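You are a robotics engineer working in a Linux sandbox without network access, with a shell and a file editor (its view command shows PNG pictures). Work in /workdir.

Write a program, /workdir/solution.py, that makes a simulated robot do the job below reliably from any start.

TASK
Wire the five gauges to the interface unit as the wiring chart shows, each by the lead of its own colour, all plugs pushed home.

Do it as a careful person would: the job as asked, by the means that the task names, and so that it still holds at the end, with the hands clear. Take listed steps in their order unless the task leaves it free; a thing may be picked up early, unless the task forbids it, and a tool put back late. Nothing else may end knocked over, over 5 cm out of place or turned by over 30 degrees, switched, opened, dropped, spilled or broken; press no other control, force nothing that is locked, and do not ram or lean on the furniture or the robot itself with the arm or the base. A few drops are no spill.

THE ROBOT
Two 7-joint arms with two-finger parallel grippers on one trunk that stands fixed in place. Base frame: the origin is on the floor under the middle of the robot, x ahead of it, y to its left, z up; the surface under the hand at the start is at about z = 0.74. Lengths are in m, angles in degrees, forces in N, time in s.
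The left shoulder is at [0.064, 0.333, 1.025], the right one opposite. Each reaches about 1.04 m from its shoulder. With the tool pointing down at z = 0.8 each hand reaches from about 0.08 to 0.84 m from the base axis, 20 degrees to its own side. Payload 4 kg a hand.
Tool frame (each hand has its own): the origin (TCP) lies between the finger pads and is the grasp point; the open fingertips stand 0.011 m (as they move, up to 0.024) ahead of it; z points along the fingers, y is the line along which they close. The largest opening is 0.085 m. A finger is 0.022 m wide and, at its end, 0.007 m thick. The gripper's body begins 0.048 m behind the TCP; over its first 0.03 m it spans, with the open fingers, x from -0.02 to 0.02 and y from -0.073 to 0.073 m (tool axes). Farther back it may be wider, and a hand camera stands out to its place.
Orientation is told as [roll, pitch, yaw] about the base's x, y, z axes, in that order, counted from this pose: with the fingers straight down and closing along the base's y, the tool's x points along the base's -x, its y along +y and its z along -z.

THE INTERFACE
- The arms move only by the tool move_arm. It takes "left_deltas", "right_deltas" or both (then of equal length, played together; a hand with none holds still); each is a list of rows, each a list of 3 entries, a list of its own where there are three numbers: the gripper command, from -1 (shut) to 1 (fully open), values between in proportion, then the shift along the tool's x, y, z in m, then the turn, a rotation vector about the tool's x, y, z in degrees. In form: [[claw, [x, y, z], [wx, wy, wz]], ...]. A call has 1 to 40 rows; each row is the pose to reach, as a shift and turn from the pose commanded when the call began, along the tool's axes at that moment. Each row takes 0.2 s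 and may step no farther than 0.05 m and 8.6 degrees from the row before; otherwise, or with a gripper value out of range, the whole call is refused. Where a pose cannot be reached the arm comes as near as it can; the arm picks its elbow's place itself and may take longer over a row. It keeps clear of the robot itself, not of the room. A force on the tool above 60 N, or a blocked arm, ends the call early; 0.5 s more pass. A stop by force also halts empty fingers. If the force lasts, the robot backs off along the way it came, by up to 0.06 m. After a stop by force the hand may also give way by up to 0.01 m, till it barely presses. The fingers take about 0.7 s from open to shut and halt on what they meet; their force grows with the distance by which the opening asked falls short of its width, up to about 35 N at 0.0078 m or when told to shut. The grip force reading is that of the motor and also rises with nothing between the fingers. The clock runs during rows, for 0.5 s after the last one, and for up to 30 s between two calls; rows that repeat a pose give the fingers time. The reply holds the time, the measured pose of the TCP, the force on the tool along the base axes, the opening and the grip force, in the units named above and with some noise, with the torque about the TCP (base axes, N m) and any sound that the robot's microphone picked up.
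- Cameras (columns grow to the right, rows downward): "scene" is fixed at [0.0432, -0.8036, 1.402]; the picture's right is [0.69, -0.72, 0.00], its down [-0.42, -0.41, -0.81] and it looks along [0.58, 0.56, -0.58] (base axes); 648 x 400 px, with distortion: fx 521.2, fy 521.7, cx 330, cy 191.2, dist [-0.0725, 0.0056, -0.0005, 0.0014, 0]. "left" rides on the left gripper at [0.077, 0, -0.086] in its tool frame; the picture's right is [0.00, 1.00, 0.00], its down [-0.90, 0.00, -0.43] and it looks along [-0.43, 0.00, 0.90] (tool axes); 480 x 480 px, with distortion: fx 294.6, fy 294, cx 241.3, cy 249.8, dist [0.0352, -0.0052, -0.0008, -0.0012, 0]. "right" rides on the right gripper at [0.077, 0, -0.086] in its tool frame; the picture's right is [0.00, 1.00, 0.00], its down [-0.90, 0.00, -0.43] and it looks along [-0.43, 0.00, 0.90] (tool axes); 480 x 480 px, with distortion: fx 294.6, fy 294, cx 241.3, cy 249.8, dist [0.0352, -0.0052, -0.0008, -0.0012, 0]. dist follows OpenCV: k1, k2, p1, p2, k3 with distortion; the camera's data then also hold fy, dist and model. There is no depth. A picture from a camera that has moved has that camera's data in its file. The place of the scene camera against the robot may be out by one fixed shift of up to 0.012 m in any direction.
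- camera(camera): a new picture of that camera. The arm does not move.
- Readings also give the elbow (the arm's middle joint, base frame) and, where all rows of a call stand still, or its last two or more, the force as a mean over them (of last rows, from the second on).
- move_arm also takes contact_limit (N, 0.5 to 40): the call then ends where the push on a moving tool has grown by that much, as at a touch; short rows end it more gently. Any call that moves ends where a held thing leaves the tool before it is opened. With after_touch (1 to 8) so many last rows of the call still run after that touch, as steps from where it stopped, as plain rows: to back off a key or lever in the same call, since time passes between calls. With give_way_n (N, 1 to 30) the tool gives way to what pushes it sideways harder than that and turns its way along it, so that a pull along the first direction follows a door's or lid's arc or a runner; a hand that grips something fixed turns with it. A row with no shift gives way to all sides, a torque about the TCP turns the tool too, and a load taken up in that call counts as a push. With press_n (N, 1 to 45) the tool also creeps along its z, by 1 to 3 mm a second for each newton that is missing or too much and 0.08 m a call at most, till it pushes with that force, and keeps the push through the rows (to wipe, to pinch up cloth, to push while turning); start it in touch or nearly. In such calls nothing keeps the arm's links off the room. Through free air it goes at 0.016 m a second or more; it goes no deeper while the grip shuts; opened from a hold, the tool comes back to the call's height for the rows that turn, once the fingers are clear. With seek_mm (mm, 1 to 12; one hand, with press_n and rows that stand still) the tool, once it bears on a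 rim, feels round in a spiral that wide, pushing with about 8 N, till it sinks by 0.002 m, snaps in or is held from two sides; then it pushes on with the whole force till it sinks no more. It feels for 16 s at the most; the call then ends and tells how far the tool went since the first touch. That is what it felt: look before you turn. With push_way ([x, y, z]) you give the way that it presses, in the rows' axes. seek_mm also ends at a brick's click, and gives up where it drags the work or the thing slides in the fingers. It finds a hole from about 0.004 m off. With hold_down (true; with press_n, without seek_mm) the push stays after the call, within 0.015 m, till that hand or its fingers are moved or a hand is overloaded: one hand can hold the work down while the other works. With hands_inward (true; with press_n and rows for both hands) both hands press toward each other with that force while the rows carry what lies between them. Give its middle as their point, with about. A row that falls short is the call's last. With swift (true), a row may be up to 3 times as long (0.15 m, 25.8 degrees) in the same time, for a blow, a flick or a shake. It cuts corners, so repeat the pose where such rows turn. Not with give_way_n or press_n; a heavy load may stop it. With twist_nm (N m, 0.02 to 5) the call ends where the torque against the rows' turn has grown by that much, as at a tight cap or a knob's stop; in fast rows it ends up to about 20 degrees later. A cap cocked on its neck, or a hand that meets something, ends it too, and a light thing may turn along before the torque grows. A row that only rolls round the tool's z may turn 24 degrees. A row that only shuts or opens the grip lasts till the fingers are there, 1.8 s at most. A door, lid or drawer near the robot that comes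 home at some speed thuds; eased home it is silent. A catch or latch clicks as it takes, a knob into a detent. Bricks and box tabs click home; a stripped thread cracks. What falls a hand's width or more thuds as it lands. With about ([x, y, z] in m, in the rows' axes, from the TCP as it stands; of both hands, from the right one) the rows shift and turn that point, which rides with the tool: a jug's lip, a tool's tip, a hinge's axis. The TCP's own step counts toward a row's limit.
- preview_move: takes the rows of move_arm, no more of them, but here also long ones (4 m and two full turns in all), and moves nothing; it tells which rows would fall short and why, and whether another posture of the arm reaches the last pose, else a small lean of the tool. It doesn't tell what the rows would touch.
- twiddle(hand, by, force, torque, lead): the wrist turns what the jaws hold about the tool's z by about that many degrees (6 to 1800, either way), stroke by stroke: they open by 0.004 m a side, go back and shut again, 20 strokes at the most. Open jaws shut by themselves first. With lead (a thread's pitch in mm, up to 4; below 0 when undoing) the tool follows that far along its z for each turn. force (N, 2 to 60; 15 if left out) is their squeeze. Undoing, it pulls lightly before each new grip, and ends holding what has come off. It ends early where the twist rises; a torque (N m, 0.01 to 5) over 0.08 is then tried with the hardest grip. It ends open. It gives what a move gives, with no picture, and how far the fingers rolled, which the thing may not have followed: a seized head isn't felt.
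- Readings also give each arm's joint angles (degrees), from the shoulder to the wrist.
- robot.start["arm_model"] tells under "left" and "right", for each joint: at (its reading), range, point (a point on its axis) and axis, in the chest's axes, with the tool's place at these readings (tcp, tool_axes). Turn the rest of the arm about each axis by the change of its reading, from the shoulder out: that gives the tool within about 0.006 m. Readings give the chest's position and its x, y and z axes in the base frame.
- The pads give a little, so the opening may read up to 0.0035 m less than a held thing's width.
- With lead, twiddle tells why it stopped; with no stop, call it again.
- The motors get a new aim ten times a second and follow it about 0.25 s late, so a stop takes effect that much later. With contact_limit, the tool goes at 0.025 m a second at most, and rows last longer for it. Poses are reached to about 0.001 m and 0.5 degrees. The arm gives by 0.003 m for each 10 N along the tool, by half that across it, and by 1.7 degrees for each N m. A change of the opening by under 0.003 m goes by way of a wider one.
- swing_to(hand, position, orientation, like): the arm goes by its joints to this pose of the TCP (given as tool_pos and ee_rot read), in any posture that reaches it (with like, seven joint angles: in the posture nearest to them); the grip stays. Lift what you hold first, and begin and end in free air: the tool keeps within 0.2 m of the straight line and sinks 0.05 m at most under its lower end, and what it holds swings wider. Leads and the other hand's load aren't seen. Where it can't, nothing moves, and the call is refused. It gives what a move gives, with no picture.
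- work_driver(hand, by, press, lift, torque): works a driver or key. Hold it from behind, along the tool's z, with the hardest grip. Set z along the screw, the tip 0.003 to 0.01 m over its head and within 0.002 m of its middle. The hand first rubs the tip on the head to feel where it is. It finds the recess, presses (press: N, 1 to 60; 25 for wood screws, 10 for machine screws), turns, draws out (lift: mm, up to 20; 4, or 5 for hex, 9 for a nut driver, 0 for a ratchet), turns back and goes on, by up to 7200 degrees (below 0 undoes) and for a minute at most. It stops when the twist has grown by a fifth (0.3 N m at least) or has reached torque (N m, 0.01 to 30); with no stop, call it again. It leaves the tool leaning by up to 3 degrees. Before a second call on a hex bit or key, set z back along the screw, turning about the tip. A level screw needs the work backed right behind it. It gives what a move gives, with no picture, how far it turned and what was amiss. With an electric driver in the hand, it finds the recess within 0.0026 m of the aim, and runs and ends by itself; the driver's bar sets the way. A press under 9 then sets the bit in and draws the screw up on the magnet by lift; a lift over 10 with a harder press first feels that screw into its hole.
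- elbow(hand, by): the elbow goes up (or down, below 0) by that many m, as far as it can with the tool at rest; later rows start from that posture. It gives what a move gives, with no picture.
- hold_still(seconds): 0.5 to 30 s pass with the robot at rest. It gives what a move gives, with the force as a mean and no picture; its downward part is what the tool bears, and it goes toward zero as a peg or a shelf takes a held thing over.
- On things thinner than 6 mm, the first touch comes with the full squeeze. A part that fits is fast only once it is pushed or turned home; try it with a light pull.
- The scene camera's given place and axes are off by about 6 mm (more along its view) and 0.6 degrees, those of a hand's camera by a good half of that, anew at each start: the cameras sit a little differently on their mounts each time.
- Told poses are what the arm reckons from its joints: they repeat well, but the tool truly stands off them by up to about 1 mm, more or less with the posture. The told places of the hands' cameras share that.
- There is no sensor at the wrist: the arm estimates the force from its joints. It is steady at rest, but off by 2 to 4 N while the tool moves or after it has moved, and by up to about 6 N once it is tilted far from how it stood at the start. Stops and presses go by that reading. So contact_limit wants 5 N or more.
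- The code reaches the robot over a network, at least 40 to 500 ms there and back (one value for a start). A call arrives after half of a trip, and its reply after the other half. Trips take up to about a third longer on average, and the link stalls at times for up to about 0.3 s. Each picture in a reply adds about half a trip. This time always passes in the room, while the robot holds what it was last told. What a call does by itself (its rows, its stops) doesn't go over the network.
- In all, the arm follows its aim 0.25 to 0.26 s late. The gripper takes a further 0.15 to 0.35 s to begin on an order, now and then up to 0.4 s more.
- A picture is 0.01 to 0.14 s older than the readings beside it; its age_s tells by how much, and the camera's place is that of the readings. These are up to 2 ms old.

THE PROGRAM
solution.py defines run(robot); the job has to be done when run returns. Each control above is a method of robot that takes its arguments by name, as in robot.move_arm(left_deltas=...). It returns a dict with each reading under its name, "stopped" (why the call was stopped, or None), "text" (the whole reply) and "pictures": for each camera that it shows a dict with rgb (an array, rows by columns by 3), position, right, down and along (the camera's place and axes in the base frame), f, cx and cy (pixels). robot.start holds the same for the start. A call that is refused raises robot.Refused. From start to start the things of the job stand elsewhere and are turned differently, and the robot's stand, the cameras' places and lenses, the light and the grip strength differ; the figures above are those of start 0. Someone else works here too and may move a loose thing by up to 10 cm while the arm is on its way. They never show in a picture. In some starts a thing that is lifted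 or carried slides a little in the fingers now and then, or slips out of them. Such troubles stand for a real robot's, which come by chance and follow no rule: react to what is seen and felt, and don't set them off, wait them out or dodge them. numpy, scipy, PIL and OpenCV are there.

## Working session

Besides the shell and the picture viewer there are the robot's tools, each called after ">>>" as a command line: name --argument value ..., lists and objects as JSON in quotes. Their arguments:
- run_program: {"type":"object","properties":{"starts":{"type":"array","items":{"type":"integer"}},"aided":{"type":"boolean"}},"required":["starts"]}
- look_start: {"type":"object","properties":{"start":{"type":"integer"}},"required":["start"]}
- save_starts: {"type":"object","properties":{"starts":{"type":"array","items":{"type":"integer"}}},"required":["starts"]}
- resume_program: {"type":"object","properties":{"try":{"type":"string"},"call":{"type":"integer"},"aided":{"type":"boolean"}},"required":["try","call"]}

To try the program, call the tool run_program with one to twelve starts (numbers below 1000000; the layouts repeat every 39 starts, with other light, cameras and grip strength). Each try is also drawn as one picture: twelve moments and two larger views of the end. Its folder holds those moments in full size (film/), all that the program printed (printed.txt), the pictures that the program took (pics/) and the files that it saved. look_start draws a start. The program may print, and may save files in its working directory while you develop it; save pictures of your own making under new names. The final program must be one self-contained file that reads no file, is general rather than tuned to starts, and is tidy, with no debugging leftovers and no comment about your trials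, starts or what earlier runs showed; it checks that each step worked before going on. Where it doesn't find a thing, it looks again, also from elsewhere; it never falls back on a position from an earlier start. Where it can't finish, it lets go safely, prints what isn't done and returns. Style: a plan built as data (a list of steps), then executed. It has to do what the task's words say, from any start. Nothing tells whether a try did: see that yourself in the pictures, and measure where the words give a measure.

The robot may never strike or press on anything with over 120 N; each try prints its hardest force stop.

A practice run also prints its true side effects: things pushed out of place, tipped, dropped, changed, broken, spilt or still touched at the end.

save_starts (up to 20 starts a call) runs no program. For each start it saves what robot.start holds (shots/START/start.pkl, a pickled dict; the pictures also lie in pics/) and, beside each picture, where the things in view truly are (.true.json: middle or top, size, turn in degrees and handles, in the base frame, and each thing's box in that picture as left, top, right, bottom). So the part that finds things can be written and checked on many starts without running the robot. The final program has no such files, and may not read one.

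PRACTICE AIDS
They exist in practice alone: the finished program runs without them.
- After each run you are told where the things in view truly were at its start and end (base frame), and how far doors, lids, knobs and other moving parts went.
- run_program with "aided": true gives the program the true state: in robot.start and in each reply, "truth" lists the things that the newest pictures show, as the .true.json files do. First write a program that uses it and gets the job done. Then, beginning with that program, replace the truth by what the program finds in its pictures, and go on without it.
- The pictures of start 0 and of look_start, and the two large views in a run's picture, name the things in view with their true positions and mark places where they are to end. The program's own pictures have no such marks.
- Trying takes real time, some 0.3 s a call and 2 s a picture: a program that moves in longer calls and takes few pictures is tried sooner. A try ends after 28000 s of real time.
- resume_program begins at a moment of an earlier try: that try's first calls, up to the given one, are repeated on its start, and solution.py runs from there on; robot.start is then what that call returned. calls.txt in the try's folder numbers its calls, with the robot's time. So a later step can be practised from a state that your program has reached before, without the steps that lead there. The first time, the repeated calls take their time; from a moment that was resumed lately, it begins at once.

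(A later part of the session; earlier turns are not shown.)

View /workdir/v/scenes0.png

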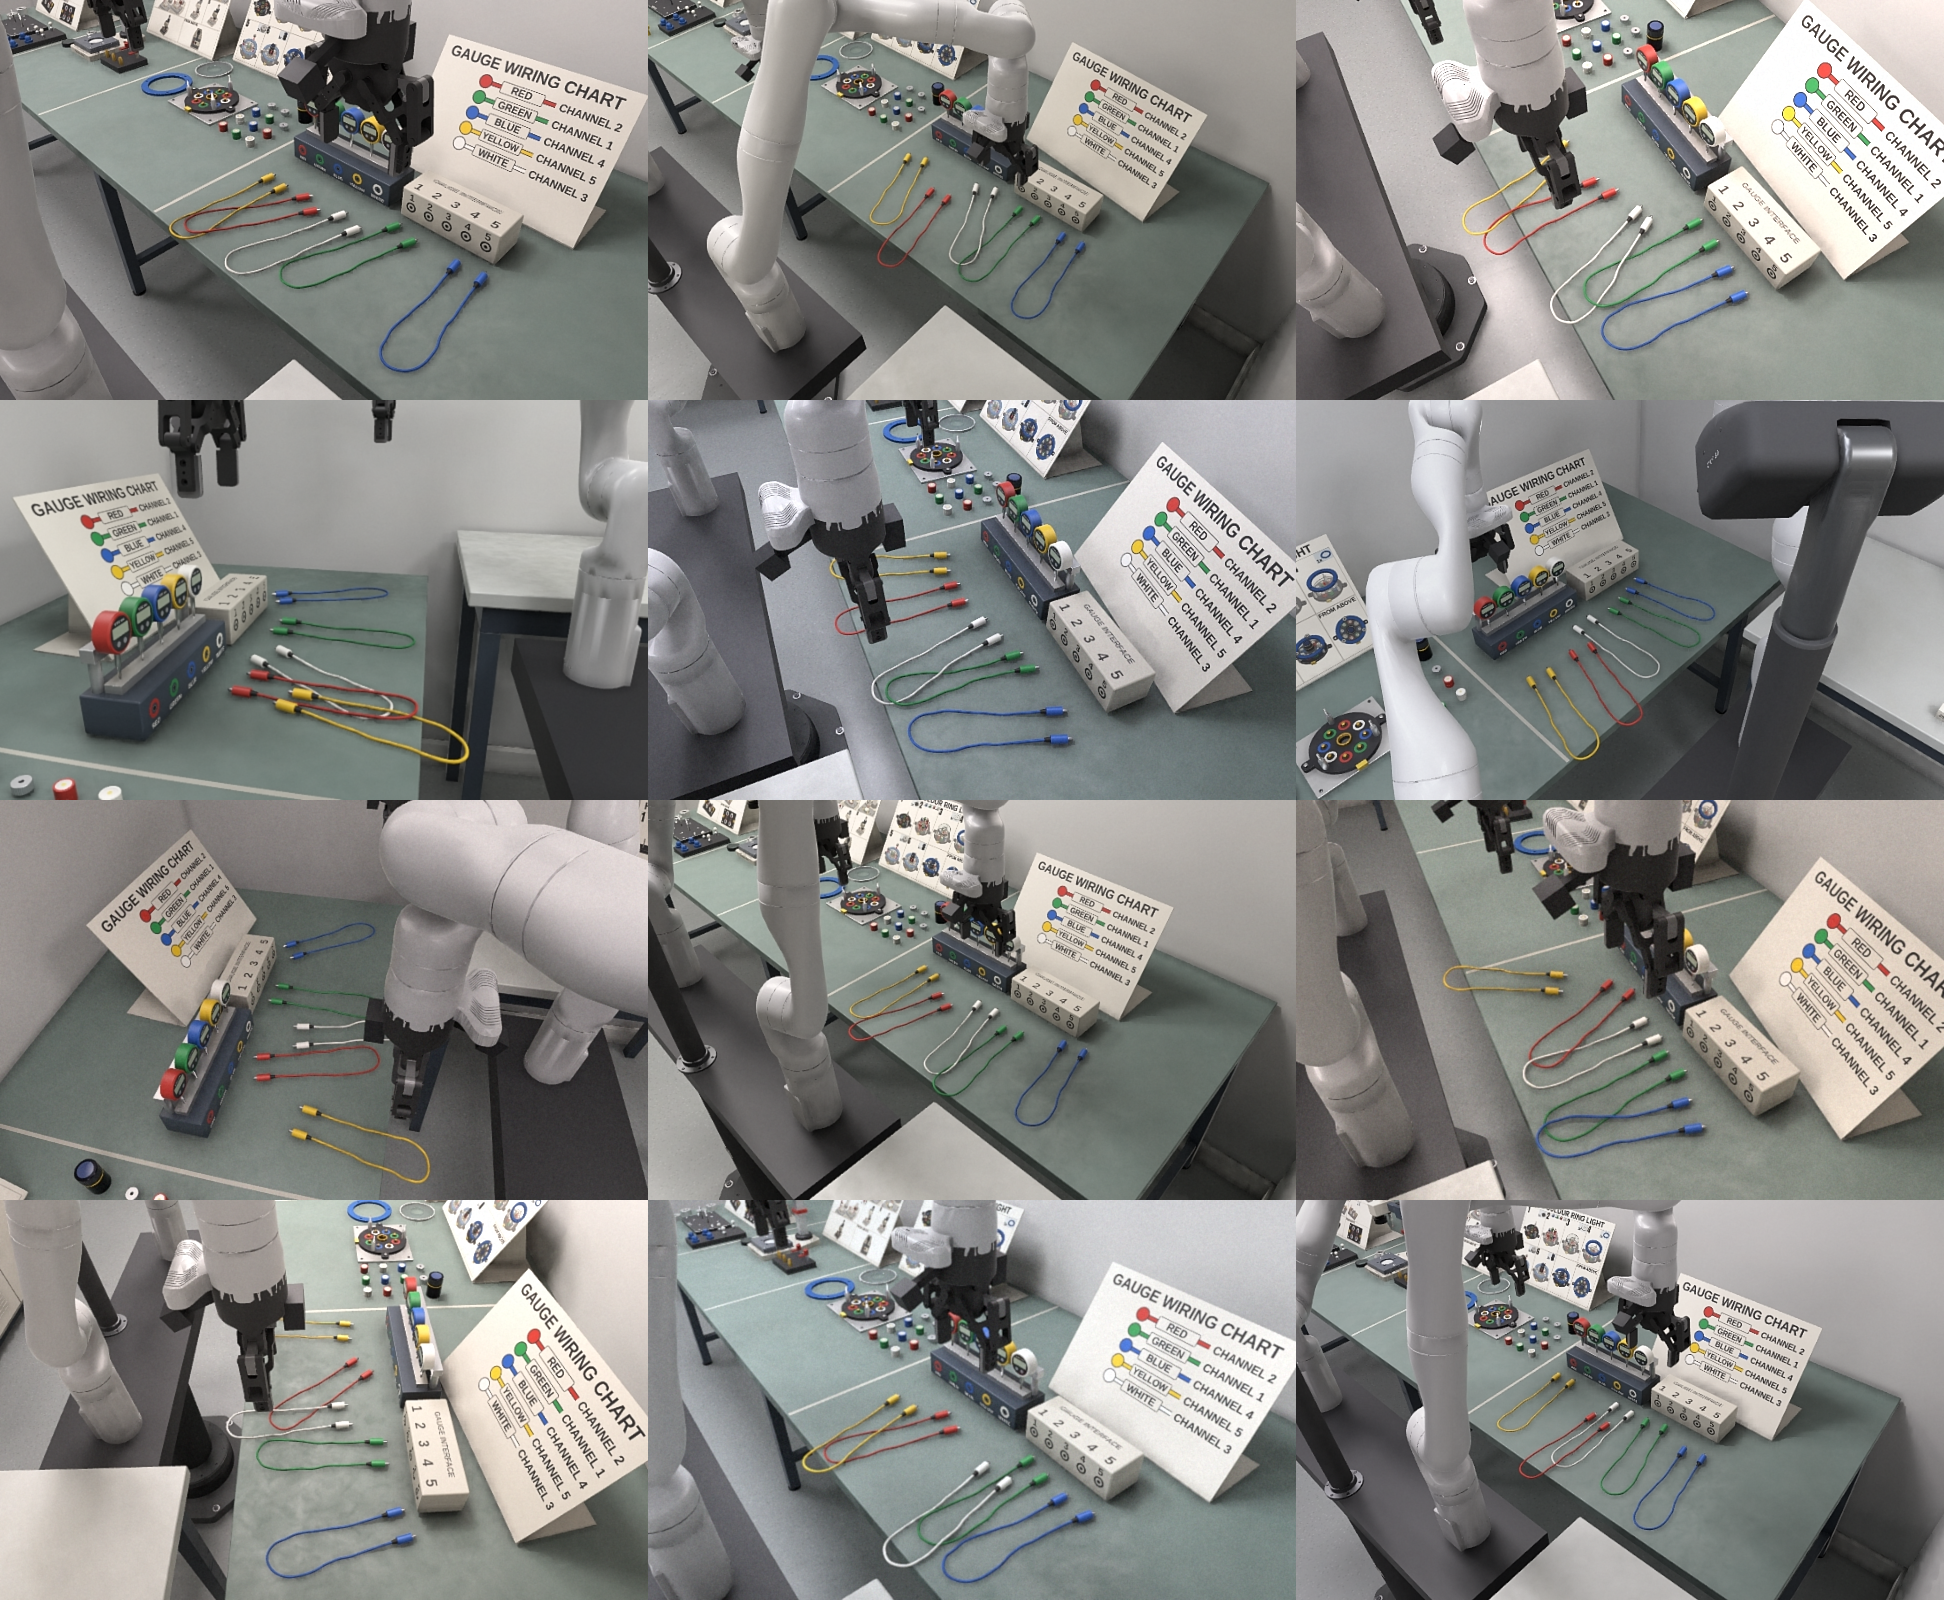

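View /workdir/v/scenes12.png

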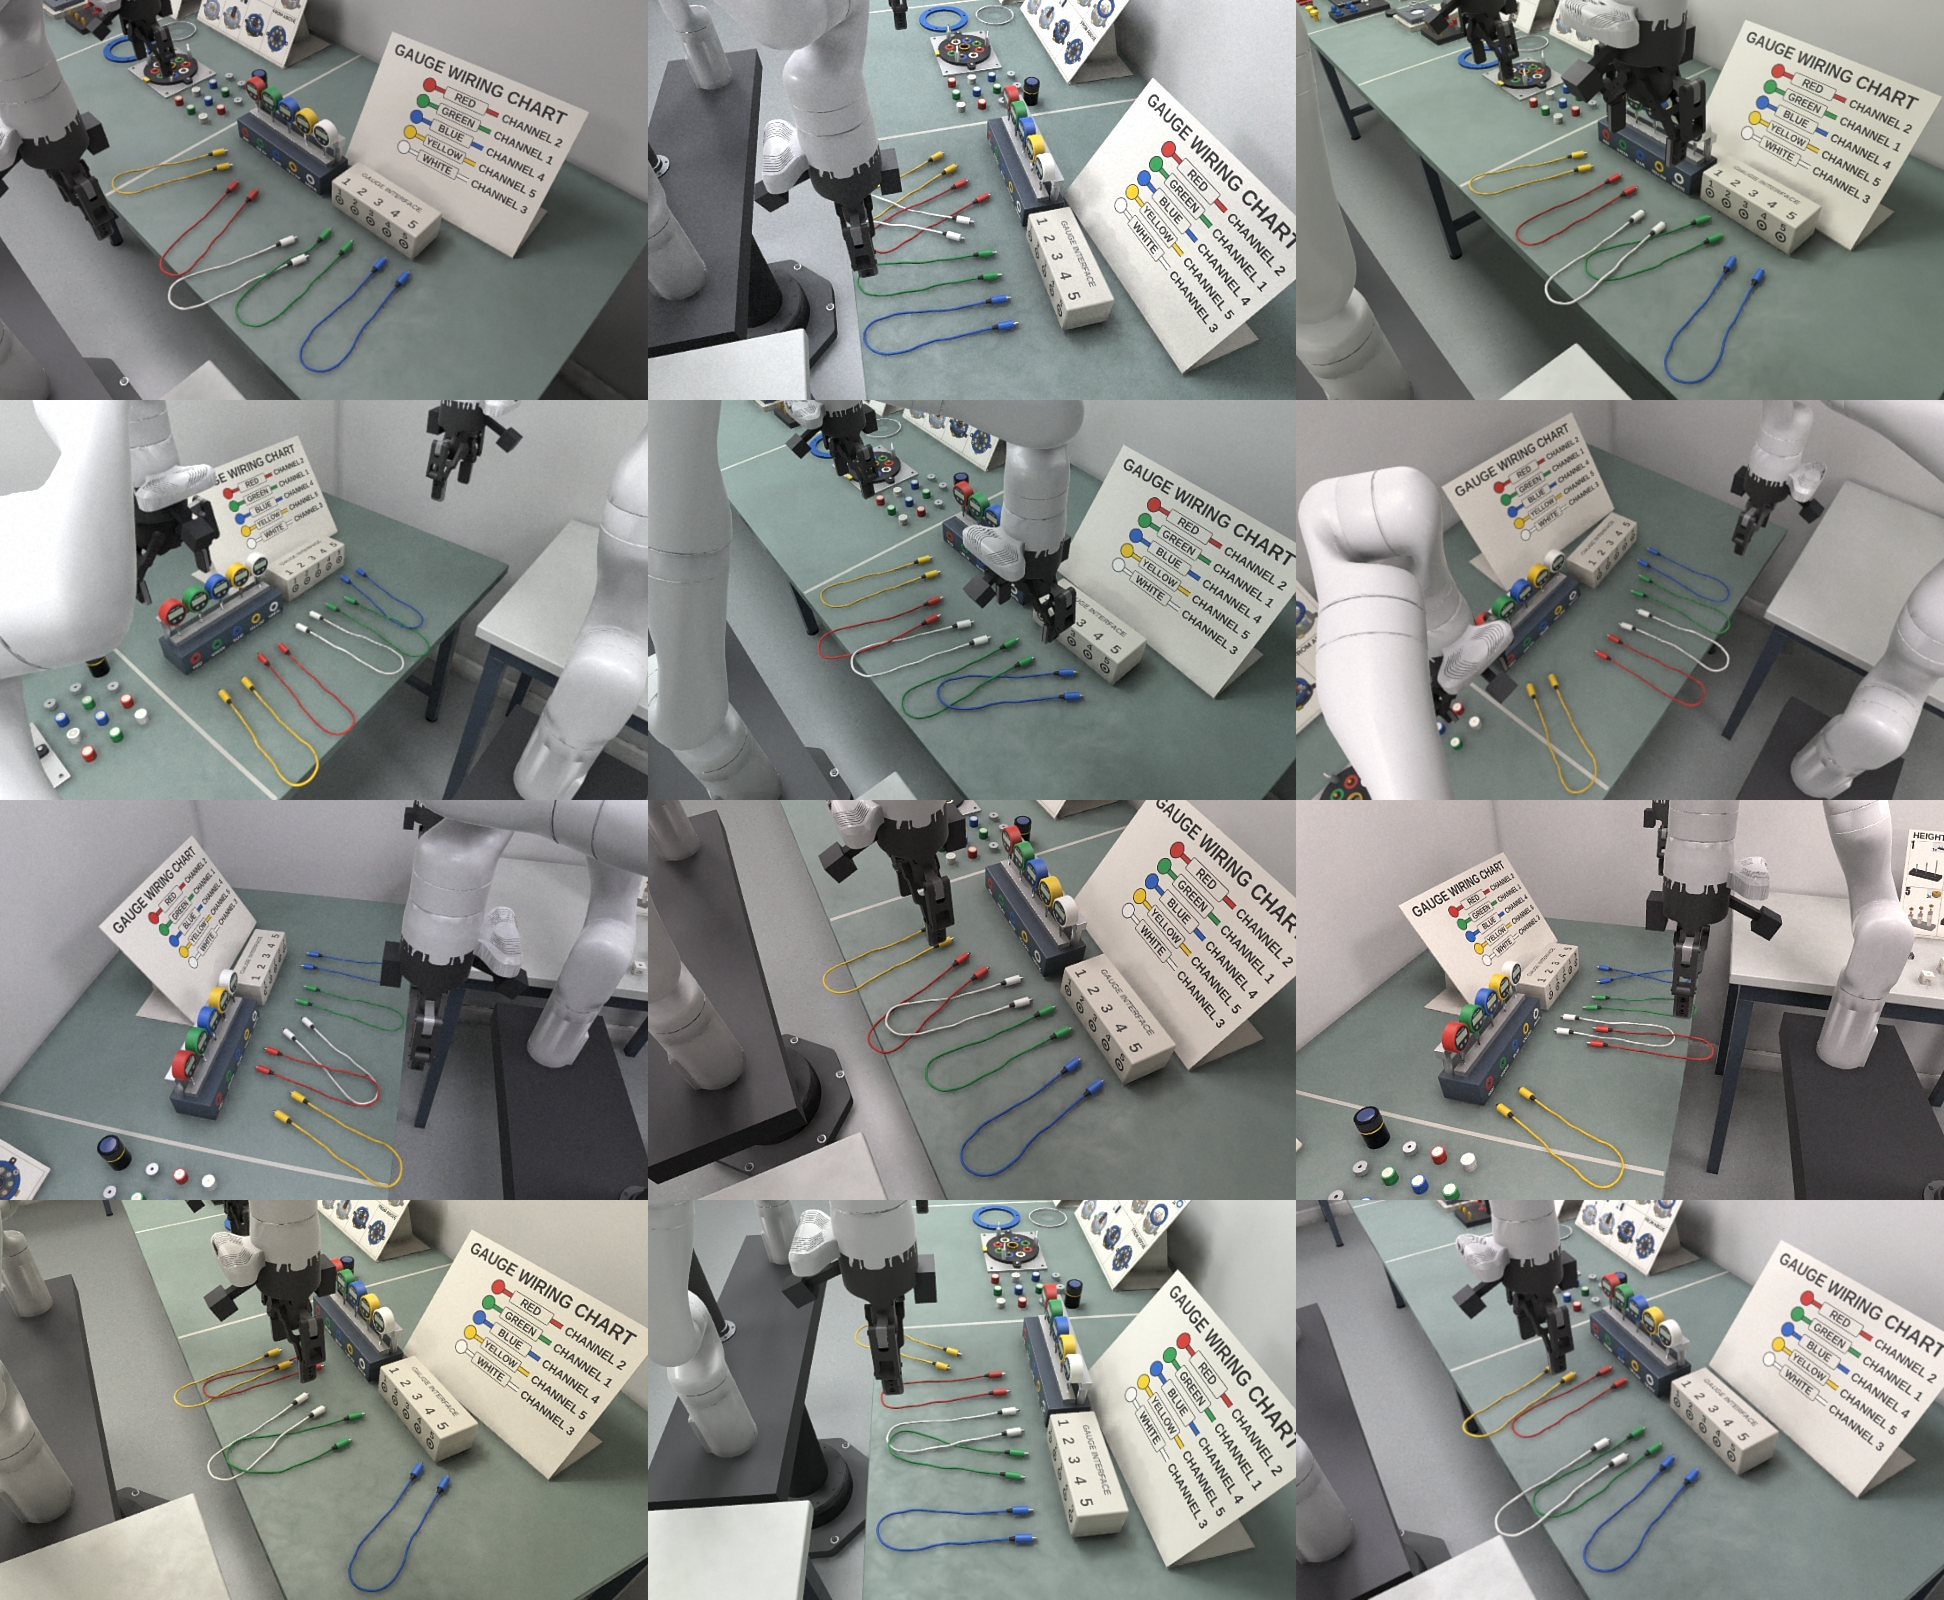

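View /workdir/v/scenes24.png

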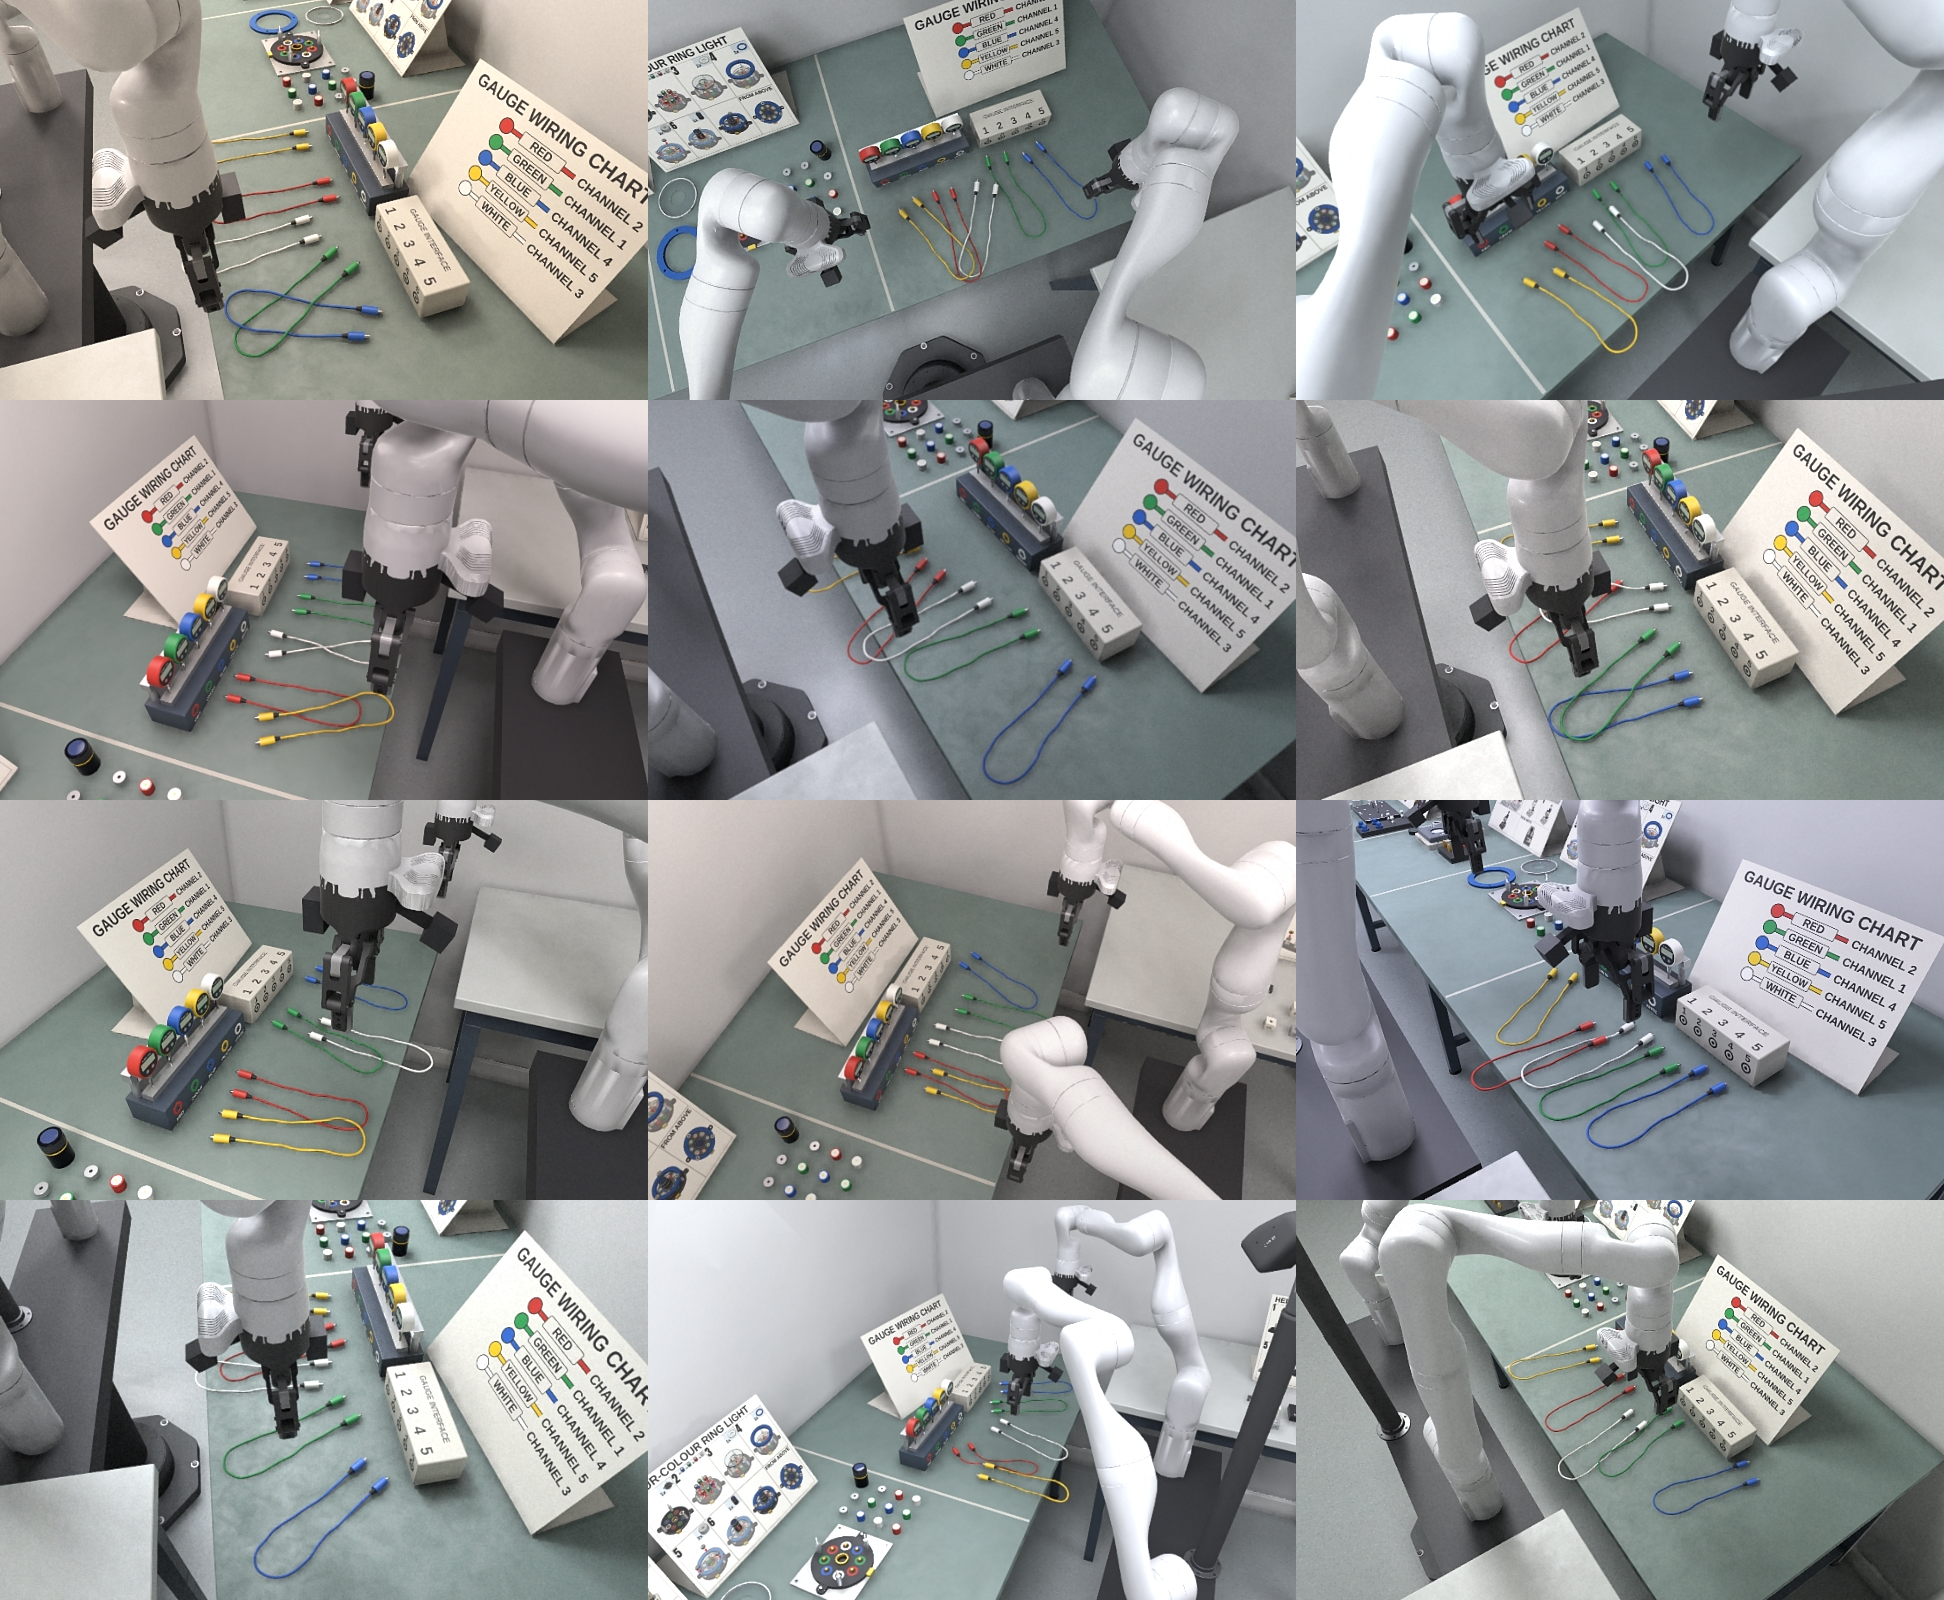

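```bash
cd /workdir; python3 -c "
import pickle,numpy as np,json
for i in range(39):
    d=pickle.load(open(f'shots/{i}/start.pkl','rb'))
    T={}
    for c in ['scene','left','right']:
        for t in json.load(open(f'shots/{i}/pics/000_{c}.true.json'))['things']:
            T[(t['name'],tuple(t['centre']))]=t
    s=' '.join('%s(%d,%d,%d,%d)'%(k[0][0],k[1][0]*1000,k[1][1]*1000,k[1][2]*1000-740,t['yaw']+90) for k,t in T.items() if 'plug' in k[0])
    s2=' '.join('%s%s %d'%(k[0][0],k[1],t['yaw']) for k,t in T.items() if 'unit' in k[0] or 'frame' in k[0])
    print(i,s,'|',s2)
"
```

```text
0 y(610,-59,7,-6) y(602,-107,7,-6) r(615,-164,7,-31) r(593,-209,7,-30) w(622,-259,7,-17) w(607,-309,7,-17) g(668,-358,7,-18) g(651,-408,7,-18) b(658,-503,7,5) b(663,-555,7,5) | 
1 y(603,-143,7,23) y(624,-190,7,23) r(549,-284,7,12) r(560,-335,7,12) w(639,-366,7,29) w(662,-412,7,21) g(650,-498,7,4) g(653,-551,7,1) b(650,-631,7,7) b(656,-683,7,6) | i(0.74, -0.554, 0.776) -89
2 y(526,-187,7,16) y(503,-231,7,20) r(533,-295,7,-4) r(554,-338,7,-2) w(575,-401,7,21) w(581,-434,7,30) g(658,-477,7,0) g(659,-529,7,0) b(650,-584,7,-7) b(644,-636,7,-7) | 
3 y(505,-139,7,-17) y(491,-176,7,-7) r(578,-166,7,-6) r(569,-219,7,-8) w(586,-267,7,-33) w(557,-311,7,-34) g(587,-398,7,-3) g(584,-450,7,-3) b(624,-566,7,25) b(646,-613,7,25) | 
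4 y(551,-114,7,-22) y(532,-162,7,-22) r(535,-214,7,-5) r(530,-265,7,-5) w(545,-331,7,10) w(553,-381,7,8) g(568,-430,7,-4) g(579,-467,7,-14) b(578,-562,7,-22) b(559,-610,7,-22) | 
5 y(543,-102,7,-15) y(530,-152,7,-15) r(534,-228,7,-16) r(521,-278,7,-16) w(592,-298,7,2) w(594,-350,7,2) g(574,-414,7,11) g(584,-465,7,11) b(599,-508,7,13) b(610,-559,7,13) | 
6 y(533,-83,7,-9) y(525,-134,7,-9) r(636,-188,7,17) r(651,-238,7,17) w(577,-283,7,19) w(588,-334,7,10) g(667,-397,7,1) g(665,-449,7,1) b(659,-566,7,36) b(690,-608,7,36) | 
7 y(532,-125,7,-3) y(530,-177,7,-3) r(481,-238,7,-18) r(465,-288,7,-18) w(524,-341,7,15) w(531,-392,7,9) g(498,-445,7,1) g(510,-488,7,0) b(555,-584,7,11) b(565,-635,7,11) | i(0.646, -0.489, 0.776) -91
8 y(450,-74,7,-32) y(422,-117,7,-32) r(529,-151,7,30) r(556,-196,7,27) w(540,-276,7,7) w(541,-327,7,2) g(532,-367,7,8) g(538,-417,7,3) b(513,-471,7,-8) b(505,-523,7,-16) | 
9 y(561,-36,7,-9) y(552,-87,7,-9) r(568,-172,7,37) r(599,-213,7,37) w(531,-299,7,5) w(537,-351,7,4) g(604,-396,7,-2) g(602,-448,7,-2) b(621,-552,7,13) b(633,-603,7,13) | 
10 y(521,-124,7,12) y(529,-178,7,10) r(572,-230,7,-15) r(557,-280,7,-17) w(537,-403,7,10) w(542,-456,7,8) g(613,-440,7,0) g(599,-489,7,-3) b(591,-543,7,-6) b(595,-596,7,-15) | i(0.699, -0.494, 0.776) -92
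11 y(546,-103,7,5) y(550,-155,7,5) r(483,-295,7,-4) r(479,-346,7,-4) w(553,-315,7,0) w(553,-367,7,0) g(557,-419,7,13) g(568,-469,7,13) b(534,-552,7,8) b(540,-603,7,8) | 
12 y(631,-90,7,-25) y(609,-138,7,-25) r(586,-203,7,15) r(600,-253,7,15) w(568,-397,7,-18) w(553,-447,7,-18) g(631,-438,7,8) g(638,-490,7,8) b(653,-562,7,6) b(659,-613,7,6) | 
13 y(586,-122,7,25) y(608,-170,7,25) r(620,-218,7,20) r(655,-269,7,19) w(604,-317,7,-29) w(576,-353,7,-32) g(626,-408,7,-5) g(621,-460,7,-5) b(623,-511,7,-2) b(621,-563,7,-2) | 
14 y(623,-62,7,-22) y(604,-110,7,-22) r(627,-181,7,-4) r(624,-233,7,-4) w(584,-298,7,4) w(590,-349,7,5) g(666,-389,7,-17) g(647,-437,7,-14) b(619,-496,7,15) b(632,-547,7,15) | 
15 y(602,-102,7,-10) y(593,-153,7,-10) r(618,-219,7,-10) r(609,-270,7,-10) w(624,-344,7,6) w(629,-396,7,6) g(621,-444,7,3) g(603,-493,7,4) b(667,-551,7,-10) b(656,-603,7,-13) | 
16 y(587,-62,7,-16) y(572,-112,7,-16) r(529,-181,7,-11) r(495,-220,7,-5) w(538,-272,7,-24) w(538,-326,7,-19) g(578,-369,7,-8) g(570,-420,7,-10) b(612,-488,7,-37) b(583,-530,7,-36) | i(0.698, -0.455, 0.776) -89
17 y(636,-140,7,-28) y(612,-185,7,-28) r(563,-302,7,4) r(566,-353,7,4) w(562,-399,7,14) w(550,-456,7,10) g(596,-499,7,12) g(609,-550,7,1) b(644,-593,7,2) b(646,-645,7,2) | 
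18 y(590,-65,7,-23) y(570,-113,7,-23) r(657,-163,7,-12) r(653,-213,7,-12) w(631,-266,7,-35) w(597,-308,7,-38) g(624,-371,7,-10) g(615,-422,7,-10) b(640,-501,7,-3) b(638,-553,7,-3) | 
19 y(509,-191,7,6) y(514,-242,7,6) r(528,-297,7,20) r(545,-345,7,17) w(591,-386,7,-6) w(582,-437,7,-6) g(612,-473,7,3) g(614,-525,7,3) b(596,-587,7,12) b(608,-638,7,12) | 
20 y(672,-29,7,-25) y(650,-76,7,-25) r(562,-244,7,3) r(565,-295,7,5) w(646,-268,7,4) w(650,-320,7,4) g(611,-370,7,12) g(603,-415,7,9) b(612,-493,7,211) b(631,-555,7,176) | i(0.746, -0.444, 0.776) -93
21 y(561,-135,7,6) y(566,-186,7,4) r(628,-171,7,2) r(624,-223,7,-5) w(558,-297,7,19) w(574,-346,7,15) g(635,-389,7,-6) g(581,-441,7,6) b(673,-555,7,30) b(699,-600,7,30) | g(0.749, -0.172, 0.819) -90
22 y(500,-127,7,-30) y(474,-172,7,-30) r(585,-209,7,3) r(588,-261,7,3) w(599,-315,7,5) w(600,-368,7,7) g(599,-418,7,-11) g(585,-467,7,-16) b(586,-538,7,-3) b(583,-590,7,-3) | 
23 y(570,-147,7,15) y(583,-197,7,15) r(659,-221,7,7) r(665,-273,7,7) w(543,-401,7,6) w(551,-452,7,5) g(616,-412,7,7) g(619,-464,7,9) b(620,-505,7,19) b(637,-554,7,19) | 
24 y(654,-17,7,-8) y(647,-69,7,-8) r(658,-190,7,-4) r(655,-242,7,-4) w(586,-280,7,3) w(589,-332,7,3) g(613,-377,7,29) g(638,-422,7,27) b(639,-513,7,-28) b(601,-551,7,-21) | 
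25 y(610,-182,7,25) y(628,-229,7,27) r(626,-280,7,5) r(616,-327,7,-2) w(611,-394,7,-27) w(586,-440,7,-30) g(667,-450,7,-5) g(662,-502,7,-5) b(639,-558,7,20) b(657,-607,7,20) | 
26 y(477,-88,7,20) y(451,-150,7,18) r(520,-177,7,14) r(531,-228,7,10) w(483,-292,7,-1) w(489,-349,7,-4) g(555,-350,7,-12) g(545,-401,7,-10) b(532,-512,7,-16) b(517,-561,7,-16) | g(0.656, -0.172, 0.819) -90
27 y(572,-56,7,30) y(592,-103,7,25) r(666,-122,7,3) r(669,-174,7,5) w(631,-250,7,206) w(646,-304,7,178) g(618,-386,7,9) g(624,-437,7,4) b(630,-511,7,10) b(639,-562,7,10) | i(0.746, -0.451, 0.776) -89
28 y(590,-89,7,-5) y(586,-140,7,-5) r(581,-189,7,26) r(598,-236,7,24) w(633,-289,7,2) w(639,-341,7,1) g(684,-395,7,-8) g(676,-447,7,-8) b(688,-538,7,17) b(704,-587,7,17) | 
29 y(601,-73,7,-13) y(590,-124,7,-13) r(521,-197,7,23) r(542,-245,7,23) w(616,-279,7,-17) w(601,-329,7,-17) g(549,-377,7,18) g(578,-423,7,20) b(566,-478,7,-7) b(557,-530,7,-10) | 
30 y(672,-50,7,14) y(684,-100,7,10) r(689,-147,7,2) r(702,-194,7,-1) w(611,-342,7,-8) w(605,-394,7,-6) g(702,-349,7,-15) g(688,-399,7,-19) b(696,-531,7,-9) b(688,-582,7,-9) | 
31 y(642,-188,7,2) y(645,-241,7,1) r(709,-220,7,0) r(709,-271,7,-3) w(688,-319,7,3) w(691,-371,7,3) g(656,-437,7,1) g(657,-489,7,1) b(709,-593,7,-23) b(689,-641,7,-23) | 
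32 y(507,-93,7,32) y(535,-137,7,32) r(467,-293,7,-5) r(463,-344,7,-5) w(532,-343,7,8) w(540,-394,7,8) g(531,-431,7,-6) g(526,-482,7,-6) b(564,-517,7,-4) b(560,-569,7,-4) | 
33 y(641,-55,7,-13) y(629,-106,7,-13) r(635,-157,7,14) r(648,-208,7,13) w(606,-255,7,-3) w(578,-307,7,-6) g(618,-354,7,22) g(638,-402,7,22) b(629,-500,7,33) b(658,-543,7,33) | i(0.756, -0.448, 0.776) -90
34 y(547,-75,7,2) y(549,-126,7,2) r(665,-143,7,-40) r(632,-183,7,-40) w(594,-291,7,-13) w(582,-341,7,-13) g(626,-390,7,27) g(649,-436,7,27) b(638,-511,7,26) b(660,-558,7,26) | 
35 y(521,-45,7,-17) y(505,-94,7,-18) r(529,-185,7,2) r(531,-237,7,2) w(484,-303,7,10) w(493,-355,7,10) g(573,-350,7,2) g(575,-401,7,2) b(635,-583,7,-13) b(623,-634,7,-13) | g(0.656, -0.172, 0.819) -90
36 y(620,-120,7,-24) y(599,-167,7,-24) r(581,-295,7,3) r(583,-346,7,3) w(697,-318,7,-13) w(686,-369,7,-13) g(675,-408,7,3) g(678,-460,7,3) b(675,-534,7,-10) b(666,-585,7,-10) | 
37 y(597,-71,7,-16) y(583,-121,7,-16) r(622,-176,7,4) r(610,-222,7,9) w(589,-299,7,-16) w(576,-348,7,-19) g(647,-373,7,20) g(665,-422,7,20) b(603,-499,7,27) b(626,-546,7,27) | 
38 y(631,-77,7,12) y(652,-117,7,8) r(627,-181,7,-11) r(618,-231,7,-13) w(634,-294,7,5) w(629,-346,7,9) g(631,-378,7,1) g(643,-431,7,0) b(658,-466,7,-1) b(658,-518,7,-1) | 
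```

```bash
cd /workdir; mkdir -p dev; cat > dev/base.py <<'EOF'
import pickle, time
import numpy as np, cv2
from scipy.spatial.transform import Rotation as Rot

DOWN = np.diag([-1.0, 1.0, -1.0])
def axes(yaw=0.0, lean=0.0, roll=0.0):
    return Rot.from_euler('xyz', [roll, -lean, yaw], degrees=True).as_matrix() @ DOWN

class Hand:
    def __init__(s, robot, side):
        s.robot, s.side, s.claw = robot, side, 1.0
        s.take(robot.start)
        s.claw = float(np.clip(s.opening/0.0425-1,-1,1))
        if s.r[side+'_gripper_force']>10: s.claw=-1
    def take(s, r):
        s.r = r
        s.p = np.array(r[s.side + '_tool_pos'])
        s.R = Rot.from_euler('xyz', r[s.side + '_ee_rot'], degrees=True).as_matrix() @ DOWN
        s.force = np.array(r[s.side + '_wrist_force'])
        s.opening = r[s.side + '_opening']
        return r
    def rows(s, poses, step=0.04, turn=8.0, rest=0):
        rows = []; p0, R0 = s.p, s.R
        for p, R in poses:
            p = np.asarray(p, float)
            w = Rot.from_matrix(R0.T @ R).as_rotvec()
            n = max(1, int(np.ceil(max(np.linalg.norm(p - p0) / step, np.degrees(np.linalg.norm(w)) / turn))))
            for k in range(1, n + 1):
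                pk = p0 + (p - p0) * k / n; Rk = R0 @ Rot.from_rotvec(w * k / n).as_matrix()
                rows.append([s.claw, (s.R.T @ (pk - s.p)).tolist(), Rot.from_matrix(s.R.T @ Rk).as_rotvec(degrees=True).tolist()])
            p0, R0 = p, R
        return rows + [rows[-1]] * rest
    def go(s, p, R=None, step=0.04, rest=0, **kw):
        return s.path([(p, s.R if R is None else R)], step, rest, **kw)
    def path(s, poses, step=0.04, rest=0, **kw):
        return s.take(s.robot.move_arm(**{s.side + '_deltas': s.rows(poses, step, rest=rest)}, **kw))
    def grip(s, width):
        s.claw = float(np.clip(width / 0.0425 - 1, -1, 1))
        return s.take(s.robot.move_arm(**{s.side + '_deltas': [[s.claw, [0, 0, 0], [0, 0, 0]]]}))

LOG = []
def snap(robot, cam, name):
    r = robot.camera(camera=cam)
    pic = dict(r['pictures'][cam]); pic['rgb'] = np.array(pic['rgb'])
    d = {k: v for k, v in r.items() if k != 'pictures'}
    d['pic'] = pic
    pickle.dump(d, open(name + '.pkl', 'wb'))
    return r
EOF
cat > dev/e1.py <<'EOF'
def run(robot):
    R = Hand(robot, 'right'); L = Hand(robot, 'left')
    t=time.time()
    r = L.go([0.35, 0.25, 1.05]); print(time.time()-t, r.keys(), r['pictures'].keys(), type(r['pictures'])); print(r['text'])
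    r = R.go([0.55, -0.44, 0.98], axes(0, 35)); print(r['text']); snap(robot, 'right', 'a')
    r = R.go([0.60, -0.44, 0.82], axes(0, 25)); snap(robot, 'right', 'b')
    r = R.go([0.67, -0.44, 0.785], axes(0, 25)); r=snap(robot, 'right', 'c'); print(r['truth']); snap(robot,'scene','cs')
    r = R.go([0.60, -0.17, 0.82], axes(0, 25)); snap(robot, 'right', 'd')
    r = R.go([0.66, -0.17, 0.785], axes(0, 25)); r=snap(robot, 'right', 'e'); print(r['truth']); print(r['text'])
    r = R.go([0.607, -0.309, 0.80], axes(-17, 20)); snap(robot, 'right', 'f')
    r = R.go([0.615, -0.164, 0.79], axes(50, 0)); snap(robot, 'right', 'g')
    r = R.go([0.58, -0.3, 0.98], axes(0, -15)); snap(robot, 'right', 'h')
    print(time.time()-t)
EOF
cat dev/base.py dev/e1.py > solution.py
```

```text
(no output)
```

>>> run_program --starts '[0]' --aided true

```text
start 0: the program ran to its end; ended at 19 s after 18 calls; force stops 0; side effects: none; picture: runs/004_start0/film.png
truly, at the start (base frame, m): yellow lead middle [0.468, -0.072, 0.743]; yellow plug middle [0.61, -0.059, 0.747], turned -96.0 degrees; yellow plug middle [0.602, -0.107, 0.747], turned -96.0 degrees; red lead middle [0.485, -0.115, 0.743]; red plug middle [0.615, -0.164, 0.747], turned -121.0 degrees; red plug middle [0.593, -0.209, 0.747], turned -120.0 degrees; white lead middle [0.482, -0.243, 0.743]; white plug middle [0.622, -0.259, 0.747], turned -107.0 degrees; white plug middle [0.607, -0.309, 0.747], turned -107.0 degrees; green lead middle [0.528, -0.339, 0.743]; green plug middle [0.668, -0.358, 0.747], turned -108.0 degrees; green plug middle [0.651, -0.408, 0.747], turned -108.0 degrees; blue lead middle [0.523, -0.541, 0.743]; blue plug middle [0.658, -0.503, 0.747], turned -85.0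 degrees; blue plug middle [0.663, -0.555, 0.747], turned -85.0 degrees
truly, at the end (base frame, m): yellow lead middle [0.468, -0.072, 0.743]; yellow plug middle [0.61, -0.059, 0.747], turned -96.0 degrees; yellow plug middle [0.602, -0.107, 0.747], turned -96.0 degrees; red lead middle [0.485, -0.115, 0.743]; red plug middle [0.615, -0.164, 0.747], turned -121.0 degrees; red plug middle [0.593, -0.209, 0.747], turned -120.0 degrees; white lead middle [0.482, -0.243, 0.743]; white plug middle [0.622, -0.259, 0.747], turned -107.0 degrees; white plug middle [0.607, -0.309, 0.747], turned -107.0 degrees; green lead middle [0.528, -0.339, 0.743]; green plug middle [0.668, -0.358, 0.747], turned -108.0 degrees; green plug middle [0.651, -0.408, 0.747], turned -108.0 degrees; blue lead middle [0.523, -0.541, 0.743]; blue plug middle [0.658, -0.503, 0.747], turned -85.0 degrees; blue plug middle [0.663, -0.555, 0.747], turned -85.0 degrees; gauge frame middle [0.756, -0.172, 0.819], turned -90.0 degrees
, 'centre': [0.468, -0.072, 0.743], 'corners': [[0.375, -0.09, 0.742], [0.581, -0.105, 0.748], [0.589, -0.056, 0.747], [0.374, -0.042, 0.742]], 'top_z': 0.748}, {'name': 'yellow plug', 'centre': [0.61, -0.059, 0.747], 'size': [0.014, 0.014, 0.046], 'yaw': -96.0, 'tilt': 90, 'foot_top_z': [0.74, 0.754]}, {'name': 'yellow plug', 'centre': [0.602, -0.107, 0.747], 'size': [0.014, 0.014, 0.046], 'yaw': -96.0, 'tilt': 89, 'foot_top_z': [0.739, 0.755]}, {'name': 'red lead', 'centre': [0.485, -0.115, 0.743], 'corners': [[0.391, -0.086, 0.746], [0.574, -0.198, 0.747], [0.597, -0.153, 0.747], [0.414, -0.046, 0.742]], 'top_z': 0.747}, {'name': 'red plug', 'centre': [0.615, -0.164, 0.747], 'size': [0.014, 0.014, 0.046], 'yaw': -121.0, 'tilt': 90, 'foot_top_z': [0.739, 0.755]}, {'name':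 'red plug', 'centre': [0.593, -0.209, 0.747], 'size': [0.014, 0.014, 0.046], 'yaw': -120.0, 'tilt': 90, 'foot_top_z': [0.739, 0.755]}, {'name': 'white lead', 'centre': [0.482, -0.243, 0.743], 'corners': [[0.386, -0.235, 0.742], [0.586, -0.303, 0.747], [0.601, -0.253, 0.747], [0.401, -0.19, 0.742]], 'top_z': 0.747}, {'name': 'white plug', 'centre': [0.622, -0.259, 0.747], 'size': [0.014, 0.014, 0.046], 'yaw': -107.0, 'tilt': 90, 'foot_top_z': [0.74, 0.754]}, {'name': 'white plug', 'centre': [0.607, -0.309, 0.747], 'size': [0.014, 0.014, 0.046], 'yaw': -107.0, 'tilt': 90, 'foot_top_z': [0.74, 0.754]}, {'name': 'green lead', 'centre': [0.528, -0.339, 0.743], 'corners': [[0.433, -0.33, 0.742], [0.631, -0.401, 0.747], [0.647, -0.352, 0.747], [0.448, -0.285, 0.742]], 'top_z': 0.747}, {'name': 'green plug', 'centre': [0.668, -0.358, 0.747], 'size': [0.014, 0.014, 0.046], 'yaw': -108.0, 'tilt': 90, 'foot_top_z': [0.74, 0.754]}, {'name': 'green plug', 'centre': [0.651, -0.408, 0.747], 'size': [0.014, 0.014, 0.046], 'yaw': -108.0, 'tilt': 90, 'foot_top_z': [0.74, 0.754]}, {'name': 'blue lead', 'centre': [0.523, -0.541, 0.743], 'corners': [[0.427, -0.528, 0.742], [0.435, -0.572, 0.742], [0.642, -0.557, 0.747], [0.637, -0.505, 0.747]], 'top_z': 0.747}, {'name': 'blue plug', 'centre': [0.658, -0.503, 0.747], 'size': [0.014, 0.014, 0.046], 'yaw': -85.0, 'tilt': 90, 'foot_top_z': [0.74, 0.754]}, {'name': 'blue plug', 'centre': [0.663, -0.555, 0.747], 'size': [0.014, 0.014, 0.046], 'yaw': -85.0, 'tilt': 90, 'foot_top_z': [0.74, 0.754]}, {'name': 'gauge frame', 'centre': [0.756, -0.172, 0.819], 'size': [0.28, 0.084, 0.158], 'yaw': -90.0, 'tilt': 0, 'foot_top_z': [0.74, 0.898]}]
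taken
13.057159185409546
```

```bash
cd /workdir; ls runs/004_start0 runs/004_start0/pics; cut -c1-400 runs/004_start0/printed.txt | head -70; cat runs/004_start0/calls.txt | cut -c1-200| head -5; cat > dev/mont.py <<'EOF'
import sys,pickle,numpy as np,cv2
from PIL import Image
out,cols,scale=sys.argv[1],int(sys.argv[2]),float(sys.argv[3])
ims=[]
for f in sys.argv[4:]:
    im=pickle.load(open(f,'rb'))['pic']['rgb'] if f.endswith('pkl') else np.array(Image.open(f).convert('RGB'))
    im=cv2.resize(np.ascontiguousarray(im),None,fx=scale,fy=scale,interpolation=cv2.INTER_CUBIC if scale>=1 else cv2.INTER_AREA)
    cv2.putText(im,f.split('/')[-1].rsplit('.',1)[0],(3,14),0,0.5,(255,0,255),1)
    ims.append(im)
h=max(i.shape[0] for i in ims);w=max(i.shape[1] for i in ims)
rows=(len(ims)+cols-1)//cols
M=np.zeros((rows*h,cols*w,3),np.uint8)
for k,i in enumerate(ims): M[k//cols*h:k//cols*h+i.shape[0],k%cols*w:k%cols*w+i.shape[1]]=i
Image.fromarray(M).save(out)
EOF
python3 dev/mont.py v/m.png 4 1 runs/004_start0/{a,b,c,d,e,f,g,h}.pkl
```

```text
runs/004_start0:
a.pkl
b.pkl
c.pkl
calls.txt
cs.pkl
d.pkl
e.pkl
f.pkl
film
film.png
g.pkl
h.pkl
pics
printed.txt
solution.py

runs/004_start0/pics:
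000_left.json
000_left.png
000_right.json
000_right.png
000_scene.json
000_scene.png
003_right.json
003_right.png
006_right.json
006_right.png
008_right.json
008_right.png
009_scene.json
009_scene.png
011_right.json
011_right.png
013_right.json
013_right.png
016_right.json
016_right.png
018_right.json
018_right.png
021_right.json
021_right.png
0.8889846801757812 dict_keys(['stopped', 'text', 'time', 'left_tool_pos', 'left_ee_rot', 'left_wrist_force', 'left_ft_torque', 'left_opening', 'left_gripper_force', 'left_joint angles', 'left_elbow', 'right_tool_pos', 'right_ee_rot', 'right_wrist_force', 'right_ft_torque', 'right_opening', 'right_gripper_force', 'right_joint angles', 'right_elbow', "left joints allow a turn about the tool's z of",
time: 2.0
left_tool_pos: [0.3496, 0.2509, 1.0504]
left_ee_rot: [-0.4, 0.1, 0.1]
left_wrist_force: [-2.0, -0.2, 0.0]
left_ft_torque: [0.08, -0.44, -0.01]
left_opening: 0.0852
left_gripper_force: 0.1
left_joint angles: [26.8, -0.7, 12.0, 106.5, -0.2, 74.1, 165.1]
left_elbow: [0.059, 0.3371, 1.4461]
right_tool_pos: [0.3832, -0.5119, 1.118]
right_ee_rot: [-0.1, -0.2, 0.1]
right_wrist_force: [-0.1, 0.2, 0.3]
right_ft_torque: [-0.06, 0.01, 0.06]
right_opening: 0.0852
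right_gripper_force: 0.1
right_joint angles: [-0.3, 7.9, 34.8, 85.9, -4.5, 87.4, -144.9]
right_elbow: [0.121, -0.337, 1.441]
left joints allow a turn about the tool's z of: [10.0, -340.0]
chest position: [0.0, 0.0, 1.0247]
chest axes: [[1.0, 0.0, 0.0], [0.0, 1.0, 0.0], [0.0, 0.0, 1.0]]
time: 3.9
left_tool_pos: [0.3494, 0.25, 1.0495]
left_ee_rot: [-0.1, 0.1, 0.1]
left_wrist_force: [-2.0, 0.9, -0.2]
left_ft_torque: [-0.05, -0.36, 0.0]
left_opening: 0.0852
left_gripper_force: 0.0
left_joint angles: [27.0, -0.6, 11.9, 106.5, 0.0, 74.1, 164.8]
left_elbow: [0.06, 0.3358, 1.446]
right_tool_pos: [0.5496, -0.4392, 0.9801]
right_ee_rot: [0.0, -34.8, 0.2]
right_wrist_force: [0.2, 0.5, 1.8]
right_ft_torque: [-0.22, 0.24, -0.31]
right_opening: 0.0852
right_gripper_force: 0.0
right_joint angles: [-8.9, 12.3, 12.7, 117.8, -41.3, 22.0, -124.4]
right_elbow: [0.1492, -0.3501, 1.436]
right joints allow a turn about the tool's z of: [60.0, -360.0]
chest position: [-0.0001, 0.0001, 1.0247]
chest axes: [[1.0, 0.0, 0.0001], [0.0, 1.0, -0.0001], [-0.0001, 0.0001, 1.0]]
[{'name': 'yellow lead', 'centre': [0.468, -0.072, 0.743], 'corners': [[0.375, -0.09, 0.742], [0.581, -0.105, 0.748], [0.589, -0.056, 0.747], [0.374, -0.042, 0.742]], 'top_z': 0.748}, {'name': 'yellow plug', 'centre': [0.61, -0.059, 0.747], 'size': [0.014, 0.014, 0.046], 'yaw': -96.0, 'tilt': 90, 'foot_top_z': [0.74, 0.754]}, {'name': 'yellow plug', 'centre': [0.602, -0.107, 0.747], 'size': [0.014
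[{'name': 'yellow lead', 'centre': [0.468, -0.072, 0.743], 'corners': [[0.375, -0.09, 0.742], [0.581, -0.105, 0.748], [0.589, -0.056, 0.747], [0.374, -0.042, 0.742]], 'top_z': 0.748}, {'name': 'yellow plug', 'centre': [0.61, -0.059, 0.747], 'size': [0.014, 0.014, 0.046], 'yaw': -96.0, 'tilt': 90, 'foot_top_z': [0.74, 0.754]}, {'name': 'yellow plug', 'centre': [0.602, -0.107, 0.747], 'size': [0.014
taken
13.057159185409546
1 2.0 s move_arm
2 3.9 s move_arm
3 4.1 s camera
4 6.0 s move_arm
5 6.1 s camera
```

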